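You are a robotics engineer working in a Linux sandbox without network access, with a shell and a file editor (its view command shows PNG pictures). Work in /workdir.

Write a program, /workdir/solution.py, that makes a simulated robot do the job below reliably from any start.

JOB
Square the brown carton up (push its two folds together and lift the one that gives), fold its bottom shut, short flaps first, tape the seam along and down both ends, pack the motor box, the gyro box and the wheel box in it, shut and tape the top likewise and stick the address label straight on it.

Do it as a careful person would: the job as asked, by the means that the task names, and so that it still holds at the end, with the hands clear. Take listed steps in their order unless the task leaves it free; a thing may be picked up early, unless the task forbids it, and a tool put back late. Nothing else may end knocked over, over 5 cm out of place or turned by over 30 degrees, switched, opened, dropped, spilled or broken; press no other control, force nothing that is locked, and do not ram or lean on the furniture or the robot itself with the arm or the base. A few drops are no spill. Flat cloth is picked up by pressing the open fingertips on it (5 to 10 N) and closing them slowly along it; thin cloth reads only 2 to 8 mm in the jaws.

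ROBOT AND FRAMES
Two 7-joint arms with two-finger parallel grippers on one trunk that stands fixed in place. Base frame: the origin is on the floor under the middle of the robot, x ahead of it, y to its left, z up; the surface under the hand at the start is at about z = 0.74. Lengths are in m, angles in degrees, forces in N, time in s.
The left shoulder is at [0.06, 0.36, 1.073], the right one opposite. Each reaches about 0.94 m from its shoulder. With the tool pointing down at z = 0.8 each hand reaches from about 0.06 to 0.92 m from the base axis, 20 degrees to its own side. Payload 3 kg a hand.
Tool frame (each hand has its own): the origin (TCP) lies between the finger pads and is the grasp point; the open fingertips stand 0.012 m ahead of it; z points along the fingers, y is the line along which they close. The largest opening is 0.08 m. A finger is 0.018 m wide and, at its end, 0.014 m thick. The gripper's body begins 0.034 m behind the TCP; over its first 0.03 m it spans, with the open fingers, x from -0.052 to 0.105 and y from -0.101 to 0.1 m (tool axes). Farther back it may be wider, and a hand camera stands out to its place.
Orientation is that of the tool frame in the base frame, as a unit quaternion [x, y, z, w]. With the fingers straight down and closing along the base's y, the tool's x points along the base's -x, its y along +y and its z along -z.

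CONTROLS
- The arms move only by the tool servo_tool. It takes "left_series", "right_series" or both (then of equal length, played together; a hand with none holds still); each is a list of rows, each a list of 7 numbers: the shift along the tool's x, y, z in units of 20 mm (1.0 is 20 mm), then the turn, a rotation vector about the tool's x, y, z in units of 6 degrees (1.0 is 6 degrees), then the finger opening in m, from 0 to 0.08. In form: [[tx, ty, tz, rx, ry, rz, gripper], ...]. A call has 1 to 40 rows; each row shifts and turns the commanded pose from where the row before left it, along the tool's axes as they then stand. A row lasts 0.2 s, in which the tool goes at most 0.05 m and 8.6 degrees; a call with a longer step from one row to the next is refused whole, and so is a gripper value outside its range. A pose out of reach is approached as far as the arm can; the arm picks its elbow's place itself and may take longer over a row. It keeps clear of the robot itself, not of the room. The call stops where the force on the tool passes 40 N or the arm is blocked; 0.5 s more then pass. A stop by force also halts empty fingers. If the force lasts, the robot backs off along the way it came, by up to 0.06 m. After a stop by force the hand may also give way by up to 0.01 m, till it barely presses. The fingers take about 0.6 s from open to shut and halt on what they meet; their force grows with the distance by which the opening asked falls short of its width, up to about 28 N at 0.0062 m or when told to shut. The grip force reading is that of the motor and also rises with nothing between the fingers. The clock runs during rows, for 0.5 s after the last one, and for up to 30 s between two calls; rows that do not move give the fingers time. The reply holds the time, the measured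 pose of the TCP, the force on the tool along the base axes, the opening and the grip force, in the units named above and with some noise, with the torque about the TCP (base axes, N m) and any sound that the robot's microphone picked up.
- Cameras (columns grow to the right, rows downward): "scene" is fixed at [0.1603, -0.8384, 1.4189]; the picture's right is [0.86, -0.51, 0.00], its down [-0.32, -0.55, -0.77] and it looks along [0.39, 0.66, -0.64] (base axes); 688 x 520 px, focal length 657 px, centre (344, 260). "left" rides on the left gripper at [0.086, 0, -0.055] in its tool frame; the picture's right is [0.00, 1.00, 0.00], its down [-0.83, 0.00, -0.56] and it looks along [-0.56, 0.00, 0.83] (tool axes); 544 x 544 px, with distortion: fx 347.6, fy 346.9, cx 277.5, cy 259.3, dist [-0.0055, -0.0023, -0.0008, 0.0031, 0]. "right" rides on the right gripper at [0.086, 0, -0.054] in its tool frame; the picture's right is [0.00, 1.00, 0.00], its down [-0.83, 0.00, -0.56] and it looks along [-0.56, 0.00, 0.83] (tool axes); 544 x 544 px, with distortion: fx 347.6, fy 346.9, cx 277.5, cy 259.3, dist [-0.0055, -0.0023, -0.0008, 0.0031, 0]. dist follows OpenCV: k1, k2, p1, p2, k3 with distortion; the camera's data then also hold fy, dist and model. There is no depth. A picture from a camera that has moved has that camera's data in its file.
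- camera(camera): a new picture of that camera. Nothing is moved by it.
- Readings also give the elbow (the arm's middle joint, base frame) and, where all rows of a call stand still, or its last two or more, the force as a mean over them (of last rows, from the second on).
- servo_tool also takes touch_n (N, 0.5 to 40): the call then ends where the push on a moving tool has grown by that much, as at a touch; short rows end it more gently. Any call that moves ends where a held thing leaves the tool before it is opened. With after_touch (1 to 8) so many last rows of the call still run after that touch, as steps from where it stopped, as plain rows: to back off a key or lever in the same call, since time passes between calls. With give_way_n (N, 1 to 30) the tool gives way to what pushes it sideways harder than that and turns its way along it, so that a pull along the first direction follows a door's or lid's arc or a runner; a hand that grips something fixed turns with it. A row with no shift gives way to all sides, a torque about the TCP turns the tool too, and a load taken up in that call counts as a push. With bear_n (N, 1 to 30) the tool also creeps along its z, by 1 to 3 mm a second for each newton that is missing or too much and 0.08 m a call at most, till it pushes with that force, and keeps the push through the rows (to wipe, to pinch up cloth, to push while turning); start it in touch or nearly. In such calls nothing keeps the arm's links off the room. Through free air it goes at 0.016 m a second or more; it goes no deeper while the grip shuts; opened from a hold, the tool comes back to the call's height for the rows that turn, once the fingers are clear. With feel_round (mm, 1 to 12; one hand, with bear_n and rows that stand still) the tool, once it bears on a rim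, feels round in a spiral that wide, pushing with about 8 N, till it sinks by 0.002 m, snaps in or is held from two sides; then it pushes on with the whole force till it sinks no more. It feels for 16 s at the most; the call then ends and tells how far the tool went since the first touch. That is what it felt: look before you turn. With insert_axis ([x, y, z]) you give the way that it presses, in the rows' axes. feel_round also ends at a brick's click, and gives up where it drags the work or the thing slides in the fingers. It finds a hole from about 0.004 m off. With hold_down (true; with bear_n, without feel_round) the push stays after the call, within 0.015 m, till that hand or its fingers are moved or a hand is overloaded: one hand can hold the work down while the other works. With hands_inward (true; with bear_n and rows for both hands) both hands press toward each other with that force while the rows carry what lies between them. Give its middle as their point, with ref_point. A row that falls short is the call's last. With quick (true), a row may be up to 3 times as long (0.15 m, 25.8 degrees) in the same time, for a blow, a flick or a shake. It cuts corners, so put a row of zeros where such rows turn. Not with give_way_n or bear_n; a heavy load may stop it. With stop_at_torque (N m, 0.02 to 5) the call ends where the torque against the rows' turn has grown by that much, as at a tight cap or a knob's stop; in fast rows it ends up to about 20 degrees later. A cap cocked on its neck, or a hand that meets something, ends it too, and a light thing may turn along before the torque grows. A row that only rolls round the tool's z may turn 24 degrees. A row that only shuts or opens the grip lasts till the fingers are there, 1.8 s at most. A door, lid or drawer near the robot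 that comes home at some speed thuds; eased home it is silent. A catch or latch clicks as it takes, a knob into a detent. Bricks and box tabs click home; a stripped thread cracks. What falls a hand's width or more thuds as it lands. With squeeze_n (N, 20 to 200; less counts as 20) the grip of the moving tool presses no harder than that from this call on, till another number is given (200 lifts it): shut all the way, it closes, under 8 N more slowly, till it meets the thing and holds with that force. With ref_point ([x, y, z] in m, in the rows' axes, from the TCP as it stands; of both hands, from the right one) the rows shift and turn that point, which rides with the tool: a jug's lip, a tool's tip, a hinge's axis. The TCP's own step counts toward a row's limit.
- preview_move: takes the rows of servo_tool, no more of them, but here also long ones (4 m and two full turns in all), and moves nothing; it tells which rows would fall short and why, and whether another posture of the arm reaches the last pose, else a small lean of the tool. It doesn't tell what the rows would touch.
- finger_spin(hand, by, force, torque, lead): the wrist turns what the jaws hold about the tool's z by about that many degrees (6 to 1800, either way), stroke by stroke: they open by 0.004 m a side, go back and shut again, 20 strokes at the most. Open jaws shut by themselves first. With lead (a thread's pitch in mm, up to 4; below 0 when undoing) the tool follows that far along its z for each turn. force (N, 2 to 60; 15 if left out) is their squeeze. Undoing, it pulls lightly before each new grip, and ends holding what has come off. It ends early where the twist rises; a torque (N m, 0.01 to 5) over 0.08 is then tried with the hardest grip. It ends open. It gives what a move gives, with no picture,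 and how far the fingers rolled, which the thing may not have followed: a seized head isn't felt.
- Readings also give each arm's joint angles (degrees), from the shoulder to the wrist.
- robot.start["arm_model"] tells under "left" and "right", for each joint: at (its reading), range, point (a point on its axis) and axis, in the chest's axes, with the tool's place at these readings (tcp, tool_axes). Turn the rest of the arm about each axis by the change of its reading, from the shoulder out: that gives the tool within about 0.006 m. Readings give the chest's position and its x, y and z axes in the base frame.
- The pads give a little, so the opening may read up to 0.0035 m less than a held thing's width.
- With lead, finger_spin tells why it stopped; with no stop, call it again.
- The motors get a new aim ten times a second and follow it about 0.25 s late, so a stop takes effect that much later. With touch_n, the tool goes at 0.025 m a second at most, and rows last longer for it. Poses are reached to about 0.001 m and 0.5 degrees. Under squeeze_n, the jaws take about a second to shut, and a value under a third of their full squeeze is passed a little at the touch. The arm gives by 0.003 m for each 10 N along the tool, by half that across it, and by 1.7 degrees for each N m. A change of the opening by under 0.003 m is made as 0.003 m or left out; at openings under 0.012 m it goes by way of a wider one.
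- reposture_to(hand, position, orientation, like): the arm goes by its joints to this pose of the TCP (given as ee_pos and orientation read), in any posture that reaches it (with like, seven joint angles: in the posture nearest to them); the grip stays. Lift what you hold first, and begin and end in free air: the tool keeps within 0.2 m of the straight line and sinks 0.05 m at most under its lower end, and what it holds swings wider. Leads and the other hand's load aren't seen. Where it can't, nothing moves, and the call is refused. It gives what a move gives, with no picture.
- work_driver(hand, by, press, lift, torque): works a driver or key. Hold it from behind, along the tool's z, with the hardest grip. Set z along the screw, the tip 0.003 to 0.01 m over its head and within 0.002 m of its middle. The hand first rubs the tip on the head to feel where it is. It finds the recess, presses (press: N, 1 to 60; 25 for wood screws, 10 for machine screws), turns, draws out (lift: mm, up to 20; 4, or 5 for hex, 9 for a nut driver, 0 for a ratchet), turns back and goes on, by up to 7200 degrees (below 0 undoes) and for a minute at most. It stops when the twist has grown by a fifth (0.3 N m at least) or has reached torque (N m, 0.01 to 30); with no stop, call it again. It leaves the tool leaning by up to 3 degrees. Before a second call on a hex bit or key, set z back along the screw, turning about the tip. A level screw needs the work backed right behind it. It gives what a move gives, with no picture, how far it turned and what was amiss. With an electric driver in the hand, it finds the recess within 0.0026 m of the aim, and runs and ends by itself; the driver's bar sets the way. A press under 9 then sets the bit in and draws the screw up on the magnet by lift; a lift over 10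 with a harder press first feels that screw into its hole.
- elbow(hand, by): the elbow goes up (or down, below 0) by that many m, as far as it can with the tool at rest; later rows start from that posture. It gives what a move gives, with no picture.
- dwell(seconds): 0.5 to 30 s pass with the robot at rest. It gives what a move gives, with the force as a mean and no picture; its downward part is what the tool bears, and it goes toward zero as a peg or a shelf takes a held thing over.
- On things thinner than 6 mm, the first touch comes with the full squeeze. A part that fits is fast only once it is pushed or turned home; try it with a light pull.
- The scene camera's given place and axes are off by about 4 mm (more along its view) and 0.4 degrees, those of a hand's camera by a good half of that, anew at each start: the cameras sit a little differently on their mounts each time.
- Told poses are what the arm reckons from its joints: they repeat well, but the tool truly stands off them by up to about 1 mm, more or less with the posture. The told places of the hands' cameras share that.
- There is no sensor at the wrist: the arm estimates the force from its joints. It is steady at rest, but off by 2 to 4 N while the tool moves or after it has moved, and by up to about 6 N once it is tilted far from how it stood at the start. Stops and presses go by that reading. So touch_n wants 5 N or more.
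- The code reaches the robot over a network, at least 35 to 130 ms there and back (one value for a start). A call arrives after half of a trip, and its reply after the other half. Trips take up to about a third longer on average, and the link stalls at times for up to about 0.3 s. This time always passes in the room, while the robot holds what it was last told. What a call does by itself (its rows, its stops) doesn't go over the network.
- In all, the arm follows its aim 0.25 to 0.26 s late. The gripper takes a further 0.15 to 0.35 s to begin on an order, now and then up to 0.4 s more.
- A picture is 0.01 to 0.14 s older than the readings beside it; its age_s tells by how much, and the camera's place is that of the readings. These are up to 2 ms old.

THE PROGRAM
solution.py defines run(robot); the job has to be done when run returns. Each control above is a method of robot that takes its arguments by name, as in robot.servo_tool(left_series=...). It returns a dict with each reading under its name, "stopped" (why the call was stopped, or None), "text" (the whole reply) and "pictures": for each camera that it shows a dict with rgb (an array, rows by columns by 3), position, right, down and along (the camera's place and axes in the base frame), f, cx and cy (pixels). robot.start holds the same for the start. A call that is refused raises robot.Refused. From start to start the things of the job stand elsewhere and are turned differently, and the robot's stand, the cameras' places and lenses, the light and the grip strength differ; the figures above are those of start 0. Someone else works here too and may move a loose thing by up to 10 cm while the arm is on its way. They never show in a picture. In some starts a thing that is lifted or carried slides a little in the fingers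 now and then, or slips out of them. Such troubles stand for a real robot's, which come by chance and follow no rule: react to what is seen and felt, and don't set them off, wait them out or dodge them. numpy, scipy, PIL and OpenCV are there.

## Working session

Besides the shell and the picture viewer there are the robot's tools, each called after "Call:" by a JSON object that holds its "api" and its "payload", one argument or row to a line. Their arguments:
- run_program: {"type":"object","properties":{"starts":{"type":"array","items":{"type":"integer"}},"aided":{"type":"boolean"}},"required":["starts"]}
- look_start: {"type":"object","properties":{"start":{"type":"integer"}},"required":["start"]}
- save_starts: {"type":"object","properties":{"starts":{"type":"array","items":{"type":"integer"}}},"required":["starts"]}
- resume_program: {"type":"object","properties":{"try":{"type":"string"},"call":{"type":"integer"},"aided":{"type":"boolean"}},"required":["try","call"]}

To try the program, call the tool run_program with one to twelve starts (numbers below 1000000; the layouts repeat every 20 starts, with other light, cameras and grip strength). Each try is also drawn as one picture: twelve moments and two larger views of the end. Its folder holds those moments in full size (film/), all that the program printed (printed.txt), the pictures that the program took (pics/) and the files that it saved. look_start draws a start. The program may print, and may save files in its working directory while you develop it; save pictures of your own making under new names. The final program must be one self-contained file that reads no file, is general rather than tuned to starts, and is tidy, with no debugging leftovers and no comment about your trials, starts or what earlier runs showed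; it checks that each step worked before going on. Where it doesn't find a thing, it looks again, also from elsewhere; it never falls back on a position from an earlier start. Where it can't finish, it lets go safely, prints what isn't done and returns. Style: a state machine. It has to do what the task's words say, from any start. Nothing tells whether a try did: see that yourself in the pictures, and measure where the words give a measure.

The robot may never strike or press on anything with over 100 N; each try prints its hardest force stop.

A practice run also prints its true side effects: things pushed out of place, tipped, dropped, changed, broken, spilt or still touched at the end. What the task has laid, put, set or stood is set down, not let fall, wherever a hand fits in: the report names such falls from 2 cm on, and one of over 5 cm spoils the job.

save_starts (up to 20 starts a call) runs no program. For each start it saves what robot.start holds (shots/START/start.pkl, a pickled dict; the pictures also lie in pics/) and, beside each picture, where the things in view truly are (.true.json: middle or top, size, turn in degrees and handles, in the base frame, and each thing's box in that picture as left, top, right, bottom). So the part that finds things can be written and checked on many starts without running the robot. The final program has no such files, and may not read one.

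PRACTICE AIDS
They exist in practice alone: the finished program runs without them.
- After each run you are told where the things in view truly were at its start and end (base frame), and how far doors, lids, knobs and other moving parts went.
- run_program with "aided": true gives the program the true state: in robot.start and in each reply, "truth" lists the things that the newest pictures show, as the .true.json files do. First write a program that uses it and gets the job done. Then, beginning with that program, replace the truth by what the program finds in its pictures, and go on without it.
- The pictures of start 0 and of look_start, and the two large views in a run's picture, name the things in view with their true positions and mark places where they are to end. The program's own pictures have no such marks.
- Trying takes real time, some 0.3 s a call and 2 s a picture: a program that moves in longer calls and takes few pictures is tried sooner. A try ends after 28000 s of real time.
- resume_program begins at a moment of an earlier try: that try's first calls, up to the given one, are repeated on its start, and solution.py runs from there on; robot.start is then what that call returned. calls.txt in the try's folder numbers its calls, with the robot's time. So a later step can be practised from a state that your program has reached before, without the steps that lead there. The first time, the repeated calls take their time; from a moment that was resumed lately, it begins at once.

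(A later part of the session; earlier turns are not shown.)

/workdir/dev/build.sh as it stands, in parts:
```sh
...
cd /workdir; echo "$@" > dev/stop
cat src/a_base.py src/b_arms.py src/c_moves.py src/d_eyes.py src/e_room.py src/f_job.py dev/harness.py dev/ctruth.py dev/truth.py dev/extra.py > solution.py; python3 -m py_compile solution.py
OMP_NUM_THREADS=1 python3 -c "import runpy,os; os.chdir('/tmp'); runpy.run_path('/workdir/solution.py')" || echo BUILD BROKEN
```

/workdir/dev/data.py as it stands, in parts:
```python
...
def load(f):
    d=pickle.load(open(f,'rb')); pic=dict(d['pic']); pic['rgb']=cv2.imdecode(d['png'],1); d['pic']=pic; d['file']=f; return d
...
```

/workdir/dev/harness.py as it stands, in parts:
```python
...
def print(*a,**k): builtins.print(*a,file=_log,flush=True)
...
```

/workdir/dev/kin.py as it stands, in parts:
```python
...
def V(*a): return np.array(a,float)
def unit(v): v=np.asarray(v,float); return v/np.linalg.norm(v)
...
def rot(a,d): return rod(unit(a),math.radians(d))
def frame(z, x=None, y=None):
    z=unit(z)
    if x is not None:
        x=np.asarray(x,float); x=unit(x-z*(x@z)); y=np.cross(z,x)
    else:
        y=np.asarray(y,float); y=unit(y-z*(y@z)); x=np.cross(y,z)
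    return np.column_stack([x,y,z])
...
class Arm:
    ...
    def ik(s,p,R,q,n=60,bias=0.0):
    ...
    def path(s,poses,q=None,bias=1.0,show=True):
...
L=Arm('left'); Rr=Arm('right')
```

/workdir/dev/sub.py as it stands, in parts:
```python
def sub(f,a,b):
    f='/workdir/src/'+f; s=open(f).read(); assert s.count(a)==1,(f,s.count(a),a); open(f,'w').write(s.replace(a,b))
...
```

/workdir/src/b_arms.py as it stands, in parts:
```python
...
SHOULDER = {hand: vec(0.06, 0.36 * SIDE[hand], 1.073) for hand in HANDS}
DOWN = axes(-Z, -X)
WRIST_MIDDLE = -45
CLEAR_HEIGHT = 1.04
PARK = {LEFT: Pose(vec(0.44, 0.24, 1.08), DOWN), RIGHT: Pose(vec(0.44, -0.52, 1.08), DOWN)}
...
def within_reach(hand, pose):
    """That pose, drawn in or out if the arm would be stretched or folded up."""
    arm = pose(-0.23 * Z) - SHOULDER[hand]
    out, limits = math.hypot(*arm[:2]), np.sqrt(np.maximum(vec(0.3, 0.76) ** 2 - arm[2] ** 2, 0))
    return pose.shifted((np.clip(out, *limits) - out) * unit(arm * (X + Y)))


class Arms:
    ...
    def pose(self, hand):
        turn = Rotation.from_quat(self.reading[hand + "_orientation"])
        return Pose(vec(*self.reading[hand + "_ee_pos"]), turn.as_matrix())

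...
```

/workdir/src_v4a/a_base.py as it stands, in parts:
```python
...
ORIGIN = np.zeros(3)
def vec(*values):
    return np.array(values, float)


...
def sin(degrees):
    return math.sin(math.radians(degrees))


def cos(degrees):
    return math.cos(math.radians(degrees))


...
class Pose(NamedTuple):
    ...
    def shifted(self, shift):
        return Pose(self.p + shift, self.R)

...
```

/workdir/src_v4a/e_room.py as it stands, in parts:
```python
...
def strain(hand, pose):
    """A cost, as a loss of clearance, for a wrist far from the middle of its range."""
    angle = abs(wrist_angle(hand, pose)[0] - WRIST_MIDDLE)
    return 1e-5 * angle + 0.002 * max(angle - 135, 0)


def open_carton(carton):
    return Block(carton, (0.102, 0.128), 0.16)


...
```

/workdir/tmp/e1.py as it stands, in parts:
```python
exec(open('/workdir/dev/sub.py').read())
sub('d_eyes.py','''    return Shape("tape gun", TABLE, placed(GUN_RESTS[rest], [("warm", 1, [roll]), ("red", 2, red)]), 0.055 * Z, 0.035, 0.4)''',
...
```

```bash
cd /workdir && cp solution.py versions/v4_run152.py && rm -rf src_v4 && cp -r src src_v4 && sed -n 1,267p src/e_room.py
```

```text
# ---------------------------------------------------------------- where there is room

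def frame_points(low, high, step):
    """Points along the edges of a box."""
    lines = [np.linspace(a, b, math.ceil((b - a) / step) + 1) for a, b in zip(low, high)]
    points = np.stack(np.meshgrid(*lines), -1).reshape(-1, 3)
    return points[(np.isclose(points, low) | np.isclose(points, high)).sum(1) >= 2]


def hand_points(opening):
    return np.vstack([frame_points(low, high, max(0.016, 0.45 * np.subtract(high, low).min()))
                      for low, high in hand_parts(opening)])


def swept(frame, beats, opening):
    """The outlines of the hands at all those beats."""
    return np.vstack([(frame @ pose)(hand_points(opening)) for beat in beats for pose in beat.values()])


def underside(*clouds):
    """The lowest of those points in each small square of the table."""
    points = np.vstack(clouds)
    points = points[np.argsort(points[:, 2])]
    return points[np.unique(np.round(points[:, :2] / 0.008), axis=0, return_index=True)[1]]


def footprint(half_x, half_y):
    """Points on the table, closely along a rectangle's rim and more sparsely within."""
    inner = np.meshgrid(span(-half_x, half_x, 0.025), span(-half_y, half_y, 0.025), [TABLE])
    return np.vstack([frame_points((-half_x, -half_y, TABLE), (half_x, half_y, TABLE), 0.01),
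                      np.stack(inner, -1).reshape(-1, 3)])


def grid(xs, ys):
    """Shifts on the table, a centimetre apart, within those two ranges."""
    return np.stack(np.meshgrid(*(np.arange(low, high + 0.005, 0.01) for low, high in (xs, ys)), [0]), -1).reshape(-1, 3)


def level(pose):
    return place(*pose.p[:2], 0, pose.yaw)


def between(stops):
    """Poses close together on the way through those stops."""
    return [a.blend(b, share) for a, b in zip(stops, stops[1:])
            for share in span(0, 1, 1 / max(np.linalg.norm(b.p - a.p) / 0.012, a.angle_to(b) / 4, 1))]


class Block(NamedTuple):
    """An upright prism on the table: a rectangle about the pose, widened by a radius."""
    pose: Pose
    half: tuple
    top: float
    radius: float = 0.0

    def clearance(self, points, shifts=ORIGIN[None]):
        """How near those points come, for each of the shifts."""
        points = points[points[:, 2] < TABLE + self.top + ENOUGH]
        offsets = (points[:, :2] - self.pose.p[:2]) @ self.pose.R[:2, :2]
        x, y = (np.abs(offsets[:, i] + shifts[:, :2] @ self.pose.R[:2, i:i + 1]) - self.half[i] for i in (0, 1))
        aside = np.hypot(np.maximum(x, 0), np.maximum(y, 0)) + np.minimum(np.maximum(x, y), 0) - self.radius
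        above = points[:, 2] - TABLE - self.top
        distance = np.hypot(np.maximum(aside, 0), np.maximum(above, 0)) + np.minimum(np.maximum(aside, above), 0)
        return distance.min(1, initial=ENOUGH)

    def outline(self):
        return level(self.pose)(corners((*np.negative(self.half), TABLE), (*self.half, TABLE + self.top)))


class Plan(NamedTuple):
    way: list
    points: np.ndarray  # all that moves there, in the base frame
    score: float


class Slide(NamedTuple):
    """How to slide a thing along the table under the fingertips."""
    merit: float
    way: list
    touch: Pose  # the hand's pose in the thing's frame
    opening: float


ENOUGH, SCANT = 0.02, 0.006  # clearances: more than the one is no better, less than the other is a risk
SHIFT_COST = 0.009  # the clearance that it is worth to leave a box where it lies


def worth(clearance):
    return clearance + 3 * np.minimum(clearance - SCANT, 0)


class Room:
    """What stands on the table, as last seen, and the choice of places for the work."""

    def __init__(self, front, left, leaflet, gun, feeder, boxes):
        self.front, self.left, self.leaflet = front, left, leaflet
        self.gun, self.feeder, self.boxes = gun, feeder, boxes
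        self.right = gun.p[1] - 0.07
        self.sizes = dict(BOXES)  # as the boxes lie
        self.gun_away = False

    def box_shape(self, name):
        return box_shape(name, self.sizes[name])

    def box_blocks(self, but=None):
        return [Block(box, self.sizes[name][:2] / 2, self.sizes[name][2]) for name, box in self.boxes.items() if name != but]

    def clearance(self, points, shifts=ORIGIN[None], also=()):
        """How near those points come to anything but the boxes, for each of the shifts."""
        blocks = [Block(self.feeder, (0.059, 0.06), 0.077), Block(self.feeder @ place(-0.06, 0, 0), (0.023, 0.03), 0.079),
                  Block(place(0.6, self.right - 0.5, 0), (0.5, 0.5), 0.06), *also]
        if not self.gun_away:
            blocks += [Block(self.gun @ place(*ROLL), (0, 0), 0.058, ROLL_RADIUS),
                       Block(self.gun @ place(-0.035, 0, 0), (0.066, 0.012), 0.043),
                       Block(self.gun @ place(0.11, -0.02, 0), (0.097, 0.026), 0.058)]
        facing = self.leaflet.R @ vec(-cos(LEAFLET_LEAN), 0, sin(LEAFLET_LEAN))
        ahead = ((points[points[:, 2] < LEAFLET_TOP + ENOUGH] - self.leaflet.p) @ facing).min(initial=1) + shifts @ facing
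        return np.min([ahead] + [block.clearance(points, shifts) for block in blocks], 0)

    def on_table(self, points, shifts):
        """How far those points stay from the table's edges, for each of the shifts."""
        return np.minimum(points[:, 0].min() + shifts[:, 0] - self.front, self.left - points[:, 1].max() - shifts[:, 1])

    def judge(self, points, shifts, least, tidying):
        """The worth of the clearance; while tidying, a box in the way counts as the cost of shifting it."""
        least, cost = np.minimum(least, self.clearance(points, shifts)), 0
        for block in self.box_blocks():
            clear = block.clearance(points, shifts)
            shifted = tidying & (clear < SCANT)
            least, cost = np.where(shifted, least, np.minimum(least, clear)), cost + SHIFT_COST * shifted
        return worth(least) - cost

    def places(self, body, feet, shifts, yaws, dislike, tidying, count=1):
        """The best places for a body that stands on those feet."""
        found = []
        for yaw in yaws:
            turn = twist(Z, yaw)
            score = self.judge(turn(body), shifts, self.on_table(turn(feet), shifts), tidying) - dislike(shifts, yaw)
            found += [(score[i], turn.shifted(shifts[i])) for i in np.argsort(-score)[:max(1, count // 4)]]
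        found.sort(key=lambda entry: -entry[0])
        return [Plan([pose], pose(body), score) for score, pose in found[:count]]

    def place_to_square(self, flat, tidying=False):
        """The way of the flat carton to where both hands can get at its folds."""
        flat, sheet = level(flat), footprint(FLAT_LENGTH, FLAT_WIDTH)
        body = underside(sheet, swept(place(0, 0, TABLE), [beside_both_folds(), *backing_off(0.014)[:2]], 0.04))
        feet = np.vstack([footprint(FLAT_LENGTH - 0.01, 0.05), footprint(FLAT_LENGTH + 0.025, 0.03)])

        def dislike(shifts, yaw):
            x, y = shifts.T[:2]
            cramped = (np.maximum(0.44 + 0.002 * max(-95 - yaw, 0) - x, 0) + np.maximum(x - 0.6, 0)
                       + np.maximum(np.abs(y + 0.21) - 0.11, 0))
            effort = np.linalg.norm(shifts - flat.p, axis=1) + 0.002 * abs(wrap(yaw - flat.yaw))
            return 0.04 * effort + 0.3 * cramped + 4e-5 * max(abs(yaw - TIP_YAW) - 7, 0)

        here, = self.places(body, feet, flat.p[None], [flat.yaw], dislike, tidying)
        plans = [Plan([], here.points, here.score + 0.002)] if -124 < flat.yaw < -36 else []
        lies_free = self.judge(flat(sheet), ORIGIN[None], SCANT, False)[0]
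        for plan in self.places(body, feet, grid((0.42, 0.6), (-0.32, -0.1)), range(-122, -36, 5), dislike, tidying, 40):
            goal = plan.way[0]
            for way in ([goal], [Pose(goal.p, flat.R), goal], [Pose(flat.p, goal.R), goal]):
                trail = np.vstack([pose(sheet) for pose in between([flat, *way])])
                squeeze = self.judge(trail, ORIGIN[None], SCANT, False)[0] - lies_free
                plans.append(Plan(way, underside(plan.points, trail), plan.score + min(squeeze, 0) / 2 - 1e-4 * len(way)))
        return max(plans, key=lambda plan: plan.score)

    def place_to_tip(self, tube, tidying=False):
        """Where the tube is taken from the sides: as it lies, if that will do."""
        tube, sheet = level(tube), footprint(0.1, FLAT_WIDTH)
        body = underside(sheet, swept(place(0, 0, ON_SIDE), [tube_clamp(0), tube_clamp(0.018)], CLAMP_OPENING))
        dislike = lambda shifts, yaw: awkward_tip(shifts, yaw) + 0.02 * np.linalg.norm(shifts - tube.p, axis=1)
        feet = sheet * vec(1, 0.5, 1)
        best, = self.places(body, feet, grid((0.45, 0.58), (-0.3, -0.06)), TIP_YAWS, dislike, tidying)
        here, = self.places(body, feet, tube.p[None], [tube.yaw], dislike, tidying)
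        return here if here.score > best.score - 0.008 else best

    def place_to_stand(self, tidying=False):
        """Where the tube is stood on its top flaps and can be turned round."""
        body = underside(footprint(0.11, 0.08), circle(0.125) + TABLE * Z,
                         swept(place(0, 0, ON_FLAPS) @ twist(X, -90), [tube_clamp(0), tube_clamp(0.018)], CLAMP_OPENING))
        dislike = lambda shifts, yaw: awkward_tip(shifts, yaw) + 0.02 * np.linalg.norm(shifts - WORK_MIDDLE, axis=1)
        return self.places(body, circle(0.115), grid((0.45, 0.58), (-0.31, -0.06)), TIP_YAWS, dislike, tidying)[0]

    def bench(self, end, tidying=False):
        """Where the carton stands while that end is shut and taped."""
        carton = place(0, 0, ON_FLAPS if end == "bottom" else ON_BOTTOM)
        gun = np.vstack([ROLL + circle(ROLL_RADIUS) + side * 0.029 * Z for side in (-1, 1)] + [ROLLER + circle(0.012)])
        gun = np.vstack([gun, GUN_GRIP(hand_points(0.022))])
        clouds = [footprint(0.1, 0.072), (carton @ gun_at(LENGTH + 0.028, LID - TAIL, FAR_LEAN))(gun)]
        if end == "bottom":
            clouds += [circle(0.125) + TABLE * Z,
                       swept(carton @ twist(Y, 180), [side_clamp(-45, 0), side_clamp(-45, 0.02)], 0.06)]
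        else:
            beats = [side_clamp(30, 0), side_clamp(30, 0.02), on_long_flaps(-75), in_long_flaps(-85)]
            clouds += [swept(carton, beats, 0.06)]
        hand_work = [Block(self.gun, (0.04, 0.102), 0.0)]
        if end == "top":
            hand_work.append(Block(self.feeder @ place(-0.155, -0.015, 0), (0.095, 0.045), 0.0))
        left_wrist, gun_grip = across_seam(0)(-0.3 * Z), (self.gun @ GUN_GRIP).p
        right_wrist = gun_grip + 0.088 * unit((SHOULDER[RIGHT] - gun_grip) * (X + Y))

        def dislike(shifts, yaw):
            x, y = (shifts - WORK_MIDDLE).T[:2]
            spare = yaw - handy_yaw(shifts)
            askew = 0.0008 * np.maximum(np.abs(spare) - 2, 0) + 0.004 * np.maximum(-spare - (3 if end == "bottom" else 8), 0)
            near_end, handle_end, far_stack = (np.hypot(*(shifts + turned(Z, yaw) @ (ahead * X) - SHOULDER[hand]).T[:2])
                                               for hand, ahead in ((RIGHT, -LENGTH), (RIGHT, -0.34), (LEFT, 0.029)))
            cramped = (np.maximum(0.35 - near_end, 0) + 0.3 * np.maximum(-0.045 - x, 0)
                       + (1 if end == "bottom" else 0.2) * np.maximum(0.163 - handle_end, 0))
            wrists_apart = np.hypot(*(shifts + turned(Z, yaw) @ left_wrist - right_wrist).T[:2])
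            arms_crossed = (np.maximum(0.67 * x - 0.77 * y + 0.0036 * yaw - 0.175, 0)
                            + np.maximum((0.275 if end == "bottom" else 0.255) - wrists_apart, 0))
            stretched = np.maximum(far_stack - 0.775, 0)
            in_the_way = sum(ENOUGH - block.clearance(twist(Z, yaw)(clouds[0]), shifts) for block in hand_work)
            return askew + cramped + arms_crossed + 2 * stretched * (end == "top") + in_the_way + 0.03 * np.hypot(x, y)

        shifts = grid((0.45, 0.58), (-0.31, -0.05))
        return self.places(underside(*clouds), footprint(0.11, 0.08), shifts, range(-6, 28, 3), dislike, tidying)[0]

    def grasps(self, name, box, carton, shifts=ORIGIN[None]):
        """Both ways round to take that box, each with the hand's clearance for each of the shifts."""
        size, found = self.sizes[name], []
        for frame in (box, box @ twist(Z, 180)):
            hand = place(*frame.p[:2], TABLE + size[2] / 2, frame.yaw) @ box_grip(size)
            clear = self.clearance(underside(hand(hand_points(size[1] + GRASP_SLACK))), shifts,
                                   self.box_blocks(name) + [open_carton(carton)])
            found.append((hand, clear - strain(LEFT, hand.shifted(shifts.mean(0)))))
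        return found

    def grasp(self, name, carton):
        hand, clear = max(self.grasps(name, self.boxes[name], carton), key=lambda grasp: grasp[1][0])
        return hand, clear[0]

    def box_in_the_way(self, flat):
        """Of the boxes that would hinder the work or cannot be taken, the first that has a good way out, and that slide."""
        square = self.place_to_square(flat, True)
        later = [self.place_to_tip([flat, *square.way][-1] @ TUBE_ON_FLAT, True), self.place_to_stand(True),
                 self.bench("bottom", True), self.bench("top", True)]
        needed, carton = np.vstack([plan.points for plan in later]), later[-1].way[0]
        sheet = level(flat)(footprint(FLAT_LENGTH, FLAT_WIDTH))
        hindering = [name for name, block in zip(self.boxes, self.box_blocks())
                     if min(block.clearance(needed)[0], self.grasp(name, carton)[1] + 0.002) < SCANT
                     or block.clearance(square.points)[0] < min(SCANT, block.clearance(sheet)[0] - 0.002)]
        keep_clear, obstacle = underside(needed, square.points), Block(flat, (FLAT_LENGTH, FLAT_WIDTH), 0.011)
        slides = [(name, slide) for name in hindering if (slide := self.shift_of(name, carton, keep_clear, obstacle))]
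        return max(slides, key=lambda entry: min(entry[1].merit, ENOUGH), default=None)

    def box_hemmed_in(self, name, carton):
        """How to shift that box, if it cannot be taken where it lies."""
        if self.grasp(name, carton)[1] < SCANT / 2:
            return self.shift_of(name, carton, level(carton)(footprint(0.1, 0.072)), open_carton(carton))
        return None

    def shift_of(self, name, carton, keep_clear, obstacle):
        """The way to slide a box to where it is out of the way and can be taken, with the touch and opening for it."""
        size, box = self.sizes[name], level(self.boxes[name])
        body, blocks = footprint(*size[:2] / 2), self.box_blocks(name) + [obstacle]
        shifts = grid((box.p[0] - 0.16, box.p[0] + 0.16), (box.p[1] - 0.08, box.p[1] + 0.16))

        def clearance(turn):
            return np.min([self.clearance(turn(body), shifts, blocks), self.on_table(turn(body), shifts),
                           Block(turn, size[:2] / 2, size[2]).clearance(keep_clear, -shifts),
                           np.maximum(*(clear for _, clear in self.grasps(name, turn, carton, shifts)))], 0)

        return self.best_slide(LEFT, box, body, size, blocks, shifts, clearance)
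```

```bash
cd /workdir && sed -n 1,147p src/c_moves.py | grep -v "^$" | sed -n 1,22p; grep -n "def above" -A14 src/*.py; grep -n "def viewpoint" -A12 src/*.py; grep -n "^WORK_X\|^NEAR_EDGE\|^BOXES\|^GRASP_SLACK\|^BOX_SQUEEZE" src/*.py; cat dev/kin.py | head -60
```

```text
# ---------------------------------------------------------------- where the hands go
# Each function gives hand poses in the frame of the thing that is worked on.
NEAR_EDGE, FAR_EDGE = vec(0.009, 0, 0.012), vec(-0.009, 0, 0.012)  # of the fingertips, as from the camera
FINGER_WIDTH = 0.018
GUN_GRIP = Pose(0.017 * X, np.diag([-1.0, 1, -1]))
CLAMP_OPENING, HOLD_OPENING, GUN_OPENING, SHORT_OPENING = 0.03, 0.042, 0.05, 0.055
GRASP_SLACK = 0.02  # by which the jaws are wider than a box
LIGHT_SQUEEZE, BOX_SQUEEZE, FULL_SQUEEZE = 20, 24, 200
FLAT_ANGLE, OVERBEND = 2, 131  # of the end walls: in the flat carton, and from where they spring back to square
FAR_LEAN = 5  # of the gun at the carton's far end
def leaning(push, degrees, camera):
    """Fingers down and tipped toward push; camera tells the side on which the camera rides."""
    return axes(push * sin(degrees) - Z * cos(degrees), camera)
def at(frame, beats):
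    """Turns a list of {hand: pose in that frame} into {hand: list of poses in the base frame}."""
    return {hand: [frame @ beat[hand] for beat in beats] for hand in beats[0]}
def at_left_fold(x, z):
    return put(FAR_EDGE, vec(x, 0, z), leaning(X, 5, -X))
def at_right_fold(x, z):
    return put(NEAR_EDGE, vec(x, 0, z), leaning(-X, 20, -X))
def backstop(rise=0.0, back=0.0):
    """The left fingertips behind the flat carton's left fold."""
src/c_moves.py:242:def above(point, attempt=0):
src/c_moves.py-243-    """A viewpoint over that point of the table; each further attempt looks from elsewhere."""
src/c_moves.py-244-    bearing, elevation = ((180, 76), (150, 68), (210, 68))[attempt % 3]
src/c_moves.py-245-    return viewpoint(vec(np.clip(point[0], 0.42, 0.7), point[1], TABLE), bearing, elevation, 0.42)
src/c_moves.py-246-
src/c_moves.py-247-
src/c_moves.py-248-def around(pose, attempt=0):
src/c_moves.py-249-    """Viewpoints for both hands, across opposite corners of the carton."""
src/c_moves.py-250-    bearing = 65 + wrap(pose.yaw - 15, 90) + (0, -18, 18)[attempt % 3]
src/c_moves.py-251-    return {hand: viewpoint(pose.p, bearing - 180 * (hand == RIGHT), 48, 0.33 + 0.03 * (attempt > 0)) for hand in HANDS}
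src/c_moves.py-252-
src/c_moves.py-253-
src/c_moves.py-254-def from_the_right(pose):
src/c_moves.py-255-    """A viewpoint for the right hand while the left one is at the carton."""
src/c_moves.py-256-    return viewpoint(pose.p, pose.yaw - 80, 50, 0.33)
src/c_moves.py:224:def viewpoint(target, bearing, elevation, distance):
src/c_moves.py-225-    """The hand whose camera sees the target from that bearing, clear of its own fingers."""
src/c_moves.py-226-    back = vec(cos(bearing), sin(bearing), 0)
src/c_moves.py-227-    eye = target + distance * (back * cos(elevation) + Z * sin(elevation))
src/c_moves.py-228-    along = -back * cos(elevation - 8) - Z * sin(elevation - 8)
src/c_moves.py-229-    return Pose(eye, axes(along, np.cross(back, Z))) @ CAMERA.inverse()
src/c_moves.py-230-
src/c_moves.py-231-
src/c_moves.py-232-def on_label(x, z, pitch):
src/c_moves.py-233-    """The left hand holding the label by the end from which the frame's x runs."""
src/c_moves.py-234-    return Pose(vec(x, 0, z), axes(X * cos(pitch) - Z * sin(pitch), Y))
src/c_moves.py-235-
src/c_moves.py-236-
src/a_base.py:133:BOXES = {"motor box": vec(0.068, 0.048, 0.036), "gyro box": vec(0.060, 0.042, 0.026),
src/c_moves.py:5:NEAR_EDGE, FAR_EDGE = vec(0.009, 0, 0.012), vec(-0.009, 0, 0.012)  # of the fingertips, as from the camera
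src/c_moves.py:9:GRASP_SLACK = 0.02  # by which the jaws are wider than a box
src/d_eyes.py:281:WORK_X, WORK_Y = (0.2, 0.9), (-0.55, 0.15)
import pickle,numpy as np,math
from scipy.spatial.transform import Rotation as Rot
np.set_printoptions(suppress=True,precision=3,linewidth=200)
_M=pickle.load(open('/workdir/shots/0/start.pkl','rb'))['arm_model']
CH=np.array([0,0,1.073])
def V(*a): return np.array(a,float)
def unit(v): v=np.asarray(v,float); return v/np.linalg.norm(v)
def rod(a,t):
    K=np.array([[0,-a[2],a[1]],[a[2],0,-a[0]],[-a[1],a[0],0]]); return np.eye(3)+math.sin(t)*K+(1-math.cos(t))*K@K
def rot(a,d): return rod(unit(a),math.radians(d))
def frame(z, x=None, y=None):
    z=unit(z)
    if x is not None:
        x=np.asarray(x,float); x=unit(x-z*(x@z)); y=np.cross(z,x)
    else:
        y=np.asarray(y,float); y=unit(y-z*(y@z)); x=np.cross(y,z)
    return np.column_stack([x,y,z])
X,Y,Z=np.eye(3); DOWN=frame(-Z,x=-X)
class Arm:
    def __init__(s,h):
        m=_M[h]; s.at=np.array(m['at']); s.lim=np.array(m['range']); s.P=np.array(m['point'])+CH; s.A=np.array([unit(a) for a in m['axis']])
        s.tcp=np.array(m['tcp'])+CH; s.R=Rot.from_matrix(np.array(m['tool_axes']).T).as_matrix(); s.h=h
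        s.home=V(10,0,0,130,0,55,10)
    def fk(s,q):
        R=np.eye(3); t=np.zeros(3); P=[];A=[]
        for i in range(7):
            P.append(R@s.P[i]+t); A.append(R@s.A[i])
            r=rod(s.A[i],math.radians(q[i]-s.at[i])); t=R@(s.P[i]-r@s.P[i])+t; R=R@r
        return R@s.tcp+t,R@s.R,np.array(P),np.array(A)
    def ik(s,p,R,q,n=60,bias=0.0):
        q=np.array(q,float)
        for it in range(n):
            pp,RR,P,A=s.fk(q); e=np.r_[p-pp,0.2*Rot.from_matrix(R@RR.T).as_rotvec()]
            if np.linalg.norm(e)<2e-4 and (bias==0 or it>25): return q,True
            J=np.vstack([np.cross(A,pp-P).T,0.2*A.T]); Ji=J.T@np.linalg.inv(J@J.T+1e-4*np.eye(6))
            dq=np.degrees(Ji@e)
            if bias:
                mid=s.lim.mean(1); half=(s.lim[:,1]-s.lim[:,0])/2; u=(q-mid)/half
                dq+=(np.eye(7)-Ji@J)@(-bias*(u**5*60+ (q-s.home)/half*np.array([1,.3,2,.3,.3,.3,0])*3)) *(it<22)
            dq*=min(1,15/max(1e-9,abs(dq).max())); q=np.clip(q+dq,s.lim[:,0]+1,s.lim[:,1]-1)
        return q,np.linalg.norm(e)<1e-3
    def margin(s,q): return np.minimum(q-s.lim[:,0],s.lim[:,1]-q).min()
    def path(s,poses,q=None,bias=1.0,show=True):
        q=s.home if q is None else q; out=[]; p0,R0=s.fk(q)[:2]
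        for p,R in poses:
            w=Rot.from_matrix(R0.T@R).as_rotvec(); n=int(max(np.linalg.norm(p-p0)/0.04,np.degrees(np.linalg.norm(w))/10))+1; good=True
            for k in range(1,n+1):
                q,ok=s.ik(p0+(p-p0)*k/n,R0@Rot.from_rotvec(w*k/n).as_matrix(),q,bias=bias); good&=ok
            p0,R0=p,R; out.append((q,ok))
            if show:
                P=s.fk(q)[2]; print(s.h[0],'ok ' if good else ('end' if ok else 'BAD'),np.round(q).astype(int),'m%3d'%s.margin(q),'elb',P[3].round(2),'wr',P[4].round(2))
        return out
    def capsules(s,q):
        p,R,P,A=s.fk(q)
        return [(P[0],P[2],0.065),(P[2],P[3],0.065),(P[3],P[4],0.065),(P[4],P[6]-R[:,2]*0.107,0.06),(P[6]-R[:,2]*0.14,P[6]-R[:,2]*0.03,0.05)]
L=Arm('left'); Rr=Arm('right')
```

View /workdir/runs/152_start344/film.png

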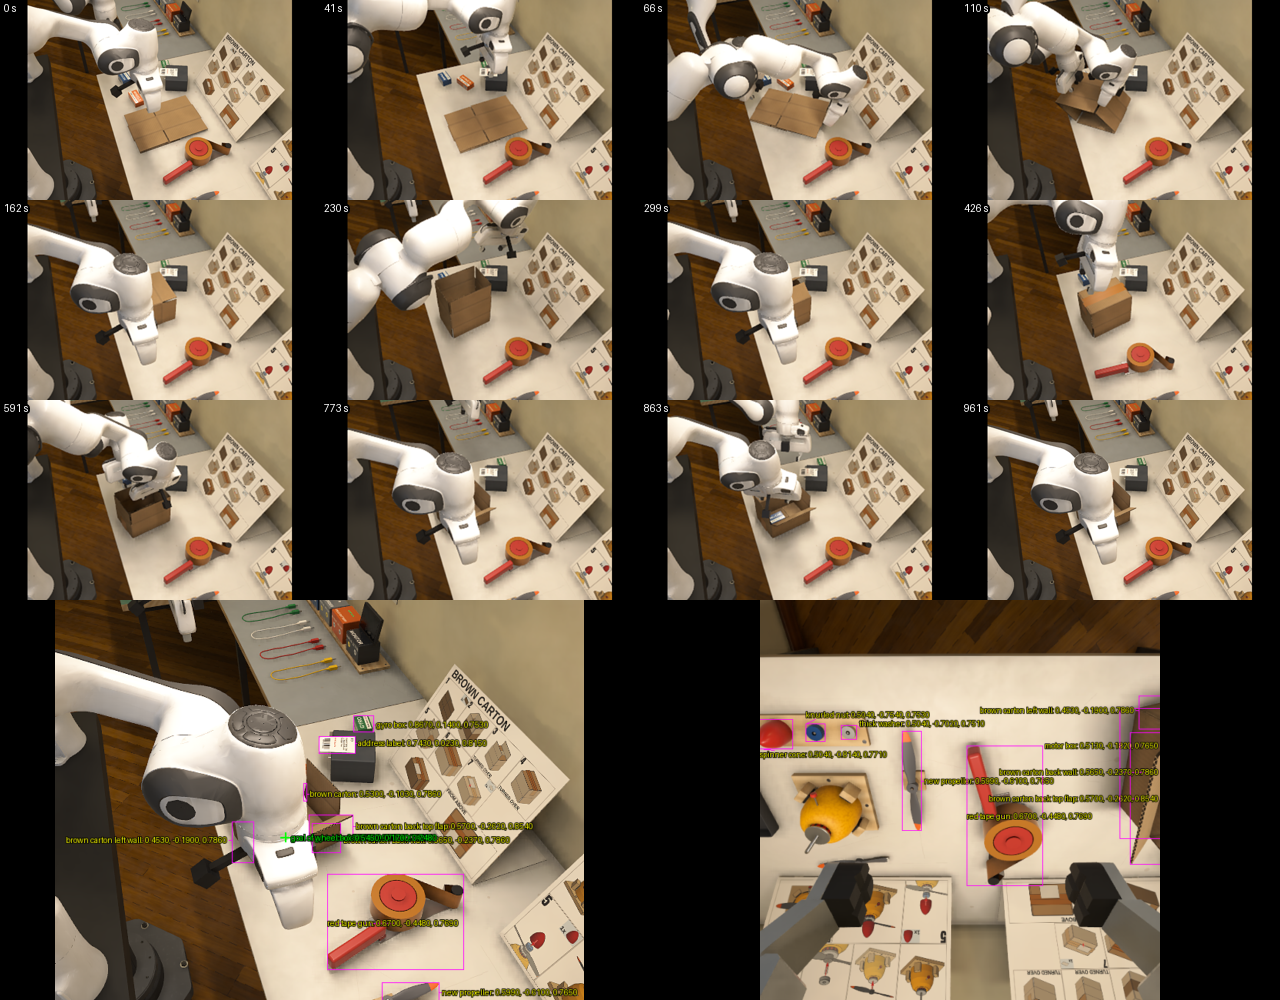

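```bash
cd /workdir && cat > tmp/reach.py <<'P'
import sys; sys.path.insert(0,'/workdir/dev')
from kin import *
import json,glob
S=V(0.06,0.36,1.073)
print(L.lim.tolist())
for lean in (0,18,30):
  for z in (0.755,0.82,0.96,1.04):
    out=[]
    for spin in (0,90,180):
      d=unit(V(0.807,-0.22,0)); R=frame(d*math.sin(math.radians(lean))-Z*math.cos(math.radians(lean)),x=-d)@rot(Z,spin)
      q=L.home; best=0
      for r in np.arange(0.5,1.0,0.005):
        p=S+d*r; p[2]=z
        q,ok=L.ik(p,R,q,n=200)
        if ok: best=r; qb=q.copy()
        elif r>0.7: break
      p=S+d*best; p[2]=z
      out.append('%.3f (wrist %.3f j4 %d)'%(best,np.linalg.norm(p-0.23*R[:,2]-S),qb[3]) if best else '-')
    print(lean,z,*out)
for s in range(20):
    fs=glob.glob('/workdir/shots/%d/**/*.true.json'%s,recursive=True); T={}
    for f in fs:
        j=json.load(open(f)); j=j if isinstance(j,list) else j.get('things',j)
        for t in j:
            if isinstance(t,dict) and 'centre' in t: T[t['name']]=t['centre']
    print(s,{n:(round(math.hypot(c[0]-.06,c[1]-.36),2),c[0],c[1]) for n,c in T.items() if n.endswith(' box') and n.split()[0] in('motor','gyro','wheel') and math.hypot(c[0]-.06,c[1]-.36)>0.62})
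P
python3 tmp/reach.py; grep -n "def box_grip" -A6 src/*.py; grep -n "strain(" src/*.py; grep -n "def find_again" -A14 src/*.py; grep -n "def find_near" -A12 src/*.py
```

```text
[[-164.0, 164.0], [-99.0, 99.0], [-164.0, 164.0], [6.0, 174.0], [-164.0, 164.0], [-33.0, 179.0], [-209.0, 119.0]]
0 0.755 0.800 (wrist 0.805 j4 26) 0.795 (wrist 0.800 j4 38) -
0 0.82 0.805 (wrist 0.805 j4 33) 0.805 (wrist 0.805 j4 32) -
0 0.96 0.800 (wrist 0.809 j4 33) 0.800 (wrist 0.809 j4 33) -
0 1.04 0.785 (wrist 0.809 j4 33) 0.785 (wrist 0.809 j4 32) -
18 0.755 0.850 (wrist 0.785 j4 34) 0.850 (wrist 0.785 j4 32) 0.575 (wrist 0.514 j4 120)
18 0.82 0.860 (wrist 0.790 j4 35) 0.860 (wrist 0.790 j4 35) 0.515 (wrist 0.445 j4 135)
18 0.96 0.865 (wrist 0.801 j4 27) 0.865 (wrist 0.801 j4 26) -
18 1.04 0.855 (wrist 0.806 j4 26) 0.855 (wrist 0.806 j4 26) -
30 0.755 0.875 (wrist 0.769 j4 31) 0.875 (wrist 0.769 j4 30) 0.725 (wrist 0.621 j4 54)
30 0.82 0.890 (wrist 0.777 j4 26) 0.890 (wrist 0.777 j4 26) 0.715 (wrist 0.602 j4 63)
30 0.96 0.895 (wrist 0.785 j4 38) 0.895 (wrist 0.785 j4 38) -
30 1.04 0.890 (wrist 0.793 j4 34) 0.890 (wrist 0.793 j4 34) -
0 {}
1 {}
2 {'wheel box': (0.62, 0.644, 0.141)}
3 {}
4 {'gyro box': (0.74, 0.774, 0.15), 'wheel box': (0.63, 0.549, -0.043)}
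5 {}
6 {}
7 {}
8 {'motor box': (0.64, 0.57, -0.021)}
9 {}
10 {}
11 {'motor box': (0.67, 0.583, -0.055)}
12 {}
13 {}
14 {}
15 {}
16 {}
17 {}
18 {}
19 {}
src/c_moves.py:130:def box_grip(size, rise=0.0):
src/c_moves.py-131-    """A hand on the box's upper rim, a little toward the end at which its camera rides."""
src/c_moves.py-132-    return Pose(vec(-0.014, 0, size[2] / 2 + 0.003 + rise), DOWN)
src/c_moves.py-133-
src/c_moves.py-134-
src/c_moves.py-135-def touches_on(size):
src/c_moves.py-136-    """The ways to set both fingertips on a top of that size and height, as far apart as it allows: each with its opening."""
src/e_room.py:228:            found.append((hand, clear - strain(LEFT, hand.shifted(shifts.mean(0)))))
src/e_room.py:279:            awkward = [strain(RIGHT, pose) + apart(pose, within_reach(RIGHT, pose)) for pose in hands]
src/e_room.py:307:                    clear -= max(strain(hand, pose @ touch) for pose in (start, goal))
src/e_room.py:334:def strain(hand, pose):
src/d_eyes.py:262:def find_again(views, shape, pose, within=0.012):
src/d_eyes.py-263-    """The pose of the thing from close by; it has to be about where it was."""
src/d_eyes.py-264-    found = fit_shape(views, shape, [pose(shape.mark)], [pose.yaw])
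src/d_eyes.py-265-    expect(apart(found, pose) < within and found.angle_to(pose) < 10, f"the {shape.name} has moved")
src/d_eyes.py-266-    return found
src/d_eyes.py-267-
src/d_eyes.py-268-
src/d_eyes.py-269-def find_likeliest(views, shapes, xs, ys):
src/d_eyes.py-270-    """The key of the shape that suits the views best, and its pose."""
src/d_eyes.py-271-    found = {}
src/d_eyes.py-272-    for key, shape in shapes.items():
src/d_eyes.py-273-        with suppress(Unseen):
src/d_eyes.py-274-            found[key] = find(views, shape, xs, ys)
src/d_eyes.py-275-    if not found:
src/d_eyes.py-276-        raise Unseen(shape.name)
src/d_eyes.py:257:def find_near(views, shape, pose, within=0.13):
src/d_eyes.py-258-    x, y, _ = pose(shape.mark)
src/d_eyes.py-259-    return find(views, shape, (x - within, x + within), (y - within, y + within))
src/d_eyes.py-260-
src/d_eyes.py-261-
src/d_eyes.py-262-def find_again(views, shape, pose, within=0.012):
src/d_eyes.py-263-    """The pose of the thing from close by; it has to be about where it was."""
src/d_eyes.py-264-    found = fit_shape(views, shape, [pose(shape.mark)], [pose.yaw])
src/d_eyes.py-265-    expect(apart(found, pose) < within and found.angle_to(pose) < 10, f"the {shape.name} has moved")
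src/d_eyes.py-266-    return found
src/d_eyes.py-267-
src/d_eyes.py-268-
src/d_eyes.py-269-def find_likeliest(views, shapes, xs, ys):
```

```bash
cd /workdir && python3 - <<'P'
exec(open('/workdir/dev/sub.py').read())
sub('b_arms.py','''WRIST_MIDDLE = -45
''','''WRIST, WRIST_MIDDLE = -0.23 * Z, -45  # its place in the hand's frame, and the middle of its last joint's range
FOLDED, STRETCHED = 0.3, 0.76  # from the shoulder to the wrist
''')
sub('b_arms.py','''    arm = pose(-0.23 * Z) - SHOULDER[hand]
    out, limits = math.hypot(*arm[:2]), np.sqrt(np.maximum(vec(0.3, 0.76) ** 2 - arm[2] ** 2, 0))
''','''    arm = pose(WRIST) - SHOULDER[hand]
    out, limits = math.hypot(*arm[:2]), np.sqrt(np.maximum(vec(FOLDED, STRETCHED) ** 2 - arm[2] ** 2, 0))
''')
sub('e_room.py','''            found.append((hand, clear - strain(LEFT, hand.shifted(shifts.mean(0)))))
''','''            found.append((hand, clear - strain(LEFT, hand.shifted(shifts.mean(0))) - stretch(LEFT, hand, shifts)))
''')
sub('e_room.py','''                    clear -= max(strain(hand, pose @ touch) for pose in (start, goal))
''','''                    clear -= max(strain(hand, pose @ touch) + stretch(hand, pose @ touch)[0] for pose in (start, goal))
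''')
sub('e_room.py','''def open_carton(carton):
''','''def stretch(hand, pose, shifts=ORIGIN[None]):
    """By how much the arm would have to reach too far, for each of the shifts."""
    return np.maximum(np.linalg.norm(pose(WRIST) + shifts - SHOULDER[hand], axis=1) - STRETCHED, 0)


def open_carton(carton):
''')
P
bash dev/build.sh
cat $(ls -d runs/1[3-5][0-9]_start*/ | sed 's/$/printed.txt/' ) $(ls runs/1[3-5][0-9]_start*/log.txt) 2>/dev/null | grep -E "^[a-z_]+: " | sed -E 's/row [0-9]+/row N/' | sort | uniq -c | sort -rn | cut -c1-150 | head -50
```

```text
     15 check_tape: the tape does not hold the seam from end to end
     12 put_gun_back: the tape gun was not found
     10 find_gun: a move was stopped in row N (right hand): the force on the tool passed its limit at 40 N
      9 pack: a thing has slipped out of the fingers
      7 put_gun_back: a thing has slipped out of the fingers
      7 pack: the motor box was missed
      7 find_gun: the tape gun was not found
      6 fold_short_flaps: the robot refused: it found no way there; nothing moved
      5 tape: a thing has slipped out of the fingers
      4 tape: the tape did not stick
      4 pack: the left hand fell short
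      4 pack: the gyro box was missed
      4 find_gun: a thing has slipped out of the fingers
      3 tape: the tape gun has tipped in the fingers
      3 put_gun_back: a move was stopped in row N (right hand): the force on the tool passed its limit at 40 N
      2 take_gun: the right hand fell short
      2 take_gun: a thing has slipped out of the fingers
      2 take_gun: a move was stopped in row N (right hand): the arm was blocked (forearm on the other arm)
      2 release_label: a move was stopped in row N (left hand): the held thing left the tool
      2 pack: the motor box has moved
      2 pack: a move was stopped in row N (left hand): the force on the tool passed its limit at 40 N
      2 make_room: the wheel box has moved
      1 time_s: 368.3
      1 take_gun: a move was stopped in row N (left hand): the force on the tool passed its limit at 42 N
      1 take_gun: a move was stopped in row N (left hand): the force on the tool passed its limit at 41 N
      1 take_gun: a move was stopped in row N (left hand): the force on the tool passed its limit at 40 N
      1 stick_label: a thing has slipped out of the fingers
      1 right_orientation: [0.063, 0.998, -0.002, 0.0]
      1 right_ft_torque: [-0.05, 0.11, -0.07]
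      1 right_ft_force: [-0.3, 0.5, 0.9]
      1 right_finger_gap: 0.0496
      1 right_finger_force: 0.1
      1 right_elbow: [0.1571, -0.4391, 1.375]
      1 right_ee_pos: [0.454, -0.5024, 0.8401]
      1 put_gun_back: the tape gun has moved
      1 press_label: a move was stopped in row N (right hand): the force on the tool passed its limit at 40 N
      1 place_tube: the right hand fell short
      1 pack: the wheel box was not found
      1 pack: the motor box was not found
      1 pack: the gyro box was not found
      1 make_room: the wheel box was not found
      1 make_room: the motor box was not found
      1 make_room: the left hand fell short
      1 make_room: the gyro box was not found
      1 left_orientation: [0.197, 0.943, -0.056, 0.263]
      1 left_ft_torque: [0.1, -0.45, -0.2]
      1 left_ft_force: [-2.1, 1.2, 16.9]
      1 left_finger_gap: 0.0598
      1 left_finger_force: 0.1
      1 left_elbow: [0.2368, 0.148, 1.2481]
```

Call:
{"api": "run_program", "payload": {
  "starts": [344],
  "aided": true
}}

```text
start 344: the program ran to its end; ended at 1124 s after 570 calls; force stops 1, the hardest at 40 N; side effects: none; picture: runs/153_start344/film.png
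truly, at the start (base frame, m): brown carton middle [0.567, -0.225, 0.742], turned 3.0 degrees; motor box middle [0.533, 0.113, 0.758], turned 100.0 degrees; brown carton inside top [0.569, -0.263, 0.811], turned 3.0 degrees; gyro box middle [0.774, 0.15, 0.753], turned 80.0 degrees; wheel box middle [0.549, -0.043, 0.755], turned -82.0 degrees; address label middle [0.743, 0.023, 0.815], turned -113.0 degrees; brown carton left bottom flap middle [0.543, -0.301, 0.748], turned to 0.0 degrees (shut 90.0, open 0.0); brown carton front bottom flap middle [0.571, -0.304, 0.742], turned to 0.0 degrees (shut 90.0, open 0.0); brown carton left wall middle [0.539, -0.226, 0.748], turned to 2.0 degrees (shut 90.0, open 0.0); red tape gun middle [0.668, -0.449, 0.769], turned 16.0 degrees; brown carton back bottom flap middle [0.706, -0.297, 0.75], turned to 0.0 degrees (shut 90.0, open 0.0); brown carton left top flap middle [0.535, -0.151, 0.748], turned to 0.0 degrees (shut 90.0, open 0.0); brown carton front top flap middle [0.563, -0.146, 0.742], turned to 0.0 degrees (shut 90.0, open 0.0); brown carton back wall middle [0.702, -0.218, 0.75], turned to 178.0 degrees (shut 90.0, open 0.0); new propeller middle [0.599, -0.61, 0.765], turned 0.0 degrees; label feeder middle [0.778, 0.008, 0.777], turned -113.0 degrees
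truly, at the end (base frame, m): brown carton middle [0.535, -0.101, 0.786], turned 14.0 degrees; address label middle [0.775, 0.008, 0.815], turned -113.0 degrees; new propeller middle [0.599, -0.61, 0.765], turned 0.0 degrees; thick washer middle [0.504, -0.702, 0.751], turned 90.0 degrees; red tape gun middle [0.66, -0.449, 0.769], turned 16.0 degrees; knurled nut middle [0.504, -0.754, 0.753], turned 90.0 degrees; brown carton back top flap middle [0.562, -0.202, 0.831], turned to 90.0 degrees (shut 90.0, open 0.0); brown carton left top flap middle [0.492, -0.182, 0.827], turned to 89.9 degrees (shut 90.0, open 0.0); brown carton back wall middle [0.57, -0.236, 0.786], turned to 91.3 degrees (shut 90.0, open 0.0); spinner cone middle [0.504, -0.814, 0.771], turned 90.0 degrees; brown carton left wall middle [0.458, -0.191, 0.786], turned to 88.7 degrees (shut 90.0, open 0.0)
truly, parts that move: brown carton left bottom flap turns from 90 (shut) to 0 (open) degrees: 0 at the start, 0 to 154.8 on the way, 89.8 at the end; brown carton front bottom flap turns from 90 (shut) to 0 (open) degrees: 0 at the start, 0 to 90.4 on the way, 90 at the end; brown carton left wall turns from 90 (shut) to 0 (open) degrees: 2 at the start, 2 to 133.6 on the way, 88.7 at the end; brown carton back bottom flap turns from 90 (shut) to 0 (open) degrees: 0 at the start, -1.6 to 90.4 on the way, 90 at the end; brown carton left top flap turns from 90 (shut) to 0 (open) degrees: 0 at the start, 0 to 99.9 on the way, 89.9 at the end; brown carton front top flap turns from 90 (shut) to 0 (open) degrees: 0 at the start, -84.1 to 90.4 on the way, 90.3 at the end; brown carton back wall turns from 90 (shut) to 0 (open) degrees: 178 at the start, 46.4 to 178 on the way, 91.3 at the end; brown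 carton back top flap turns from 90 (shut) to 0 (open) degrees: 0 at the start, -84 to 90.4 on the way, 90 at the end
```

```bash
cd /workdir && grep -v "votes\|not found q" runs/153_start344/log.txt | awk '/== splay/{f=1} f' | cut -c1-230 | grep -v "^      [lr] \[" | head -150
```

```text
== splay call 231 t=498
   236 carton at 0.554 -0.170 12 flaps 0 -2 0 0 (0 -0 -0 1) err   1.5   0.2   0.0 sh 87.2 q0.97
== pack call 243 t=530
   248 carton at 0.553 -0.171 12 flaps 0 -2 -49 -47 (0 -0 -48 -48) err   0.7  -0.9   0.3 sh 87.1 q0.96
   252 motor box at 0.535 0.113 99 err  -0.1  -2.3  -1.5 q0.69
   255 motor box at 0.532 0.112 100 err  -1.0   0.7  -0.0 q0.95
   in hand motor box [-1.1  0.   0.3] 0.8 q0.57 true [ 1.7 -0.3 -0.8] tilt 0
== pack call 267 t=573
   272 carton at 0.553 -0.170 12 flaps 0 -2 -49 -47 (0 -0 -48 -48) err   0.8  -1.2   0.3 sh 87.1 q0.84
   277 gyro box at 0.774 0.150 78 err  -0.4   0.4  -2.1 q0.80
   280 gyro box at 0.773 0.149 80 err  -0.9   0.4   0.1 q0.98
   in hand gyro box [-2.8  0.   1.8] 2.3 q0.68 true [ 0.8  0.  -0.1] tilt 0
== pack call 292 t=618
   297 carton at 0.553 -0.170 12 flaps 0 -2 -49 -47 (0 -0 -48 -48) err   1.0  -1.3   0.2 sh 87.1 q0.80
   302 wheel box at 0.627 0.065 114 err  -0.7  -0.9   0.1 q0.92
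   305 wheel box at 0.627 0.065 113 err   0.2  -0.7  -0.7 q1.00
   STOP 308 stopped in row 13 (left hand): the held thing left the tool; the commanded pose is now the measured one
   SOUND 308 ['thud']
pack: a thing has slipped out of the fingers
  312 t=648  l[0.614 0.027 0.960] F[1 -0 -1] g0.0 j4=103| r[0.440 -0.520 1.080] F[-1 -1 -0] g80.0 j4=142|  bbf=90 btf=-47.8 fbf=90.3 ftf=-47.9 lw=87.1 rbf=90 | C [0.534, -0.102, 0.786] yaw 12.0 tilt 90
== find_box call 313 t=650
   318 carton at 0.553 -0.170 12 flaps 0 -2 -49 -47 (0 -0 -48 -48) err   0.9  -1.3   0.3 sh 87.1 q0.80
   335 carton at 0.554 -0.171 12 flaps 4 0 -51 -47 (0 -0 -48 -48) err   1.6  -2.5   0.1 sh 87.1 q0.66
   FOUND 2 [0.6239 0.0301 0.755 ] 124 true [0.625, 0.03, 0.755] -56.0 0
== pack call 346 t=697
   351 carton at 0.553 -0.170 12 flaps 0 -2 -49 -47 (0 -0 -48 -48) err   1.0  -1.2   0.3 sh 87.1 q0.80
   355 wheel box at 0.624 0.030 124 err  -0.7  -0.6   0.3 q0.94
   358 wheel box at 0.625 0.029 124 err   0.3  -0.6  -0.4 q1.00
   in hand wheel box [-0.7  0.   0.8] 0.4 q0.61 true [ 0.5 -0.1  0.4] tilt 0
== fold_short_flaps call 370 t=742
   375 carton at 0.553 -0.170 12 flaps 0 -2 -49 -47 (0 -0 -48 -48) err   1.2  -1.1   0.3 sh 87.1 q0.73
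== fold_long_flaps call 386 t=783
   391 carton at 0.553 -0.171 13 flaps 60 60 -49 -47 (59 58 -48 -48) err   0.7  -1.1   0.6 sh 87.1 q0.80
== hold_shut call 402 t=831
   407 carton at 0.553 -0.168 14 flaps 78 76 50 52 (88 88 50 50) err   1.2  -0.5   0.6 sh 88.6 q0.91
   414 carton at 0.550 -0.167 13 flaps 90 90 90 90 (90 90 90 90) err  -1.4   1.3   0.1 sh 88.6 q0.91
== take_gun call 415 t=860
   418 tape gun at 0.619 -0.482 16 err   0.2  -1.6  -0.4 q0.89
   421 tape gun at 0.619 -0.479 16 err   1.0   0.5  -0.3 q0.83
== tape call 425 t=879
   SOUND 432 ['snap, rip']
   SOUND 448 ['rip, snap, rip']
   SOUND 451 ['snap']
   roller skew 0 slid 0.8 gap 24.2
== put_gun_back call 454 t=941
   gun in hand [-3.  1. -0.] [-3.  1.  1.]
   466 tape gun at 0.615 -0.482 16 err   0.4  -2.0  -0.1 q0.89
== check_tape call 467 t=974
   472 carton at 0.553 -0.168 14 flaps 90 90 90 90 (90 90 90 90) err   0.8   0.0  -0.0 sh 88.7 q0.94
   477 taped True
== take_label call 478 t=988
   483 label feeder at 0.777 0.008 -23 err  -1.1  -1.0   0.1 q0.84
take_label: the label stayed on the feeder
  499 t=1020  l[0.724 0.030 0.904] F[-2 -4 -2] g0.0 j4=97| r[0.440 -0.520 1.080] F[-1 -0 1] g80.0 j4=142|  btf=90 fbf=90 ftf=90.3 ltf=89.9 lw=88.7 rtf=89.9 | C [0.535, -0.101, 0.786] yaw 14.0 tilt 90
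== take_label call 500 t=1022
   505 label feeder at 0.799 -0.002 -23 err  -5.1  -0.8  -0.1 q0.56
   STOP 513 stopped in row 6 (left hand): the force on the tool passed its limit at 40 N (the readings are from after the stop); the commanded pose is now the measured one
take_label: a move was stopped in row 6 (left hand): the force on the tool passed its limit at 40 N
  518 t=1052  l[0.697 0.041 0.865] F[-1 -4 -2] g60.1 j4=102| r[0.440 -0.520 1.080] F[1 1 -0] g80.0 j4=142|  btf=90 ftf=90.3 ltf=89.9 lw=88.7 rtf=89.9 | C [0.535, -0.101, 0.786] yaw 14.0 tilt 90
== take_label call 519 t=1054
take_label: the label feeder was not found
  533 t=1074  l[0.634 -0.039 1.068] F[-0 -3 1] g80.0 j4=78| r[0.440 -0.520 1.080] F[-0 0 1] g80.0 j4=142|  btf=90 ftf=90.3 ltf=89.9 lw=88.7 rtf=89.9 | C [0.535, -0.101, 0.786] yaw 14.0 tilt 90
== take_label call 534 t=1075
   538 label feeder at 0.799 -0.002 -23 err  -4.8  -1.1  -0.1 q0.57
take_label: the label stayed on the feeder
  553 t=1104  l[0.750 0.019 0.905] F[-2 -2 -2] g0.0 j4=93| r[0.440 -0.520 1.080] F[-1 -0 -1] g80.0 j4=142|  btf=90 ftf=90.3 ltf=89.9 lw=88.7 rbf=89.7 rtf=89.9 | C [0.535, -0.101, 0.786] yaw 14.0 tilt 90
== take_label call 554 t=1106
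   559 label feeder at 0.780 0.004 158 err -32.0  -1.3 -178.7 q0.41
take_label: the robot refused: it found no way there; nothing moved
  565 t=1121  l[0.647 0.011 1.075] F[1 -2 0] g79.7 j4=69| r[0.440 -0.520 1.080] F[0 0 -0] g80.0 j4=142|  btf=90 ftf=90.3 ltf=89.9 lw=88.7 rtf=89.9 | C [0.535, -0.101, 0.786] yaw 14.0 tilt 90
end 566 1124.4 not done: ['stick the label on']
```

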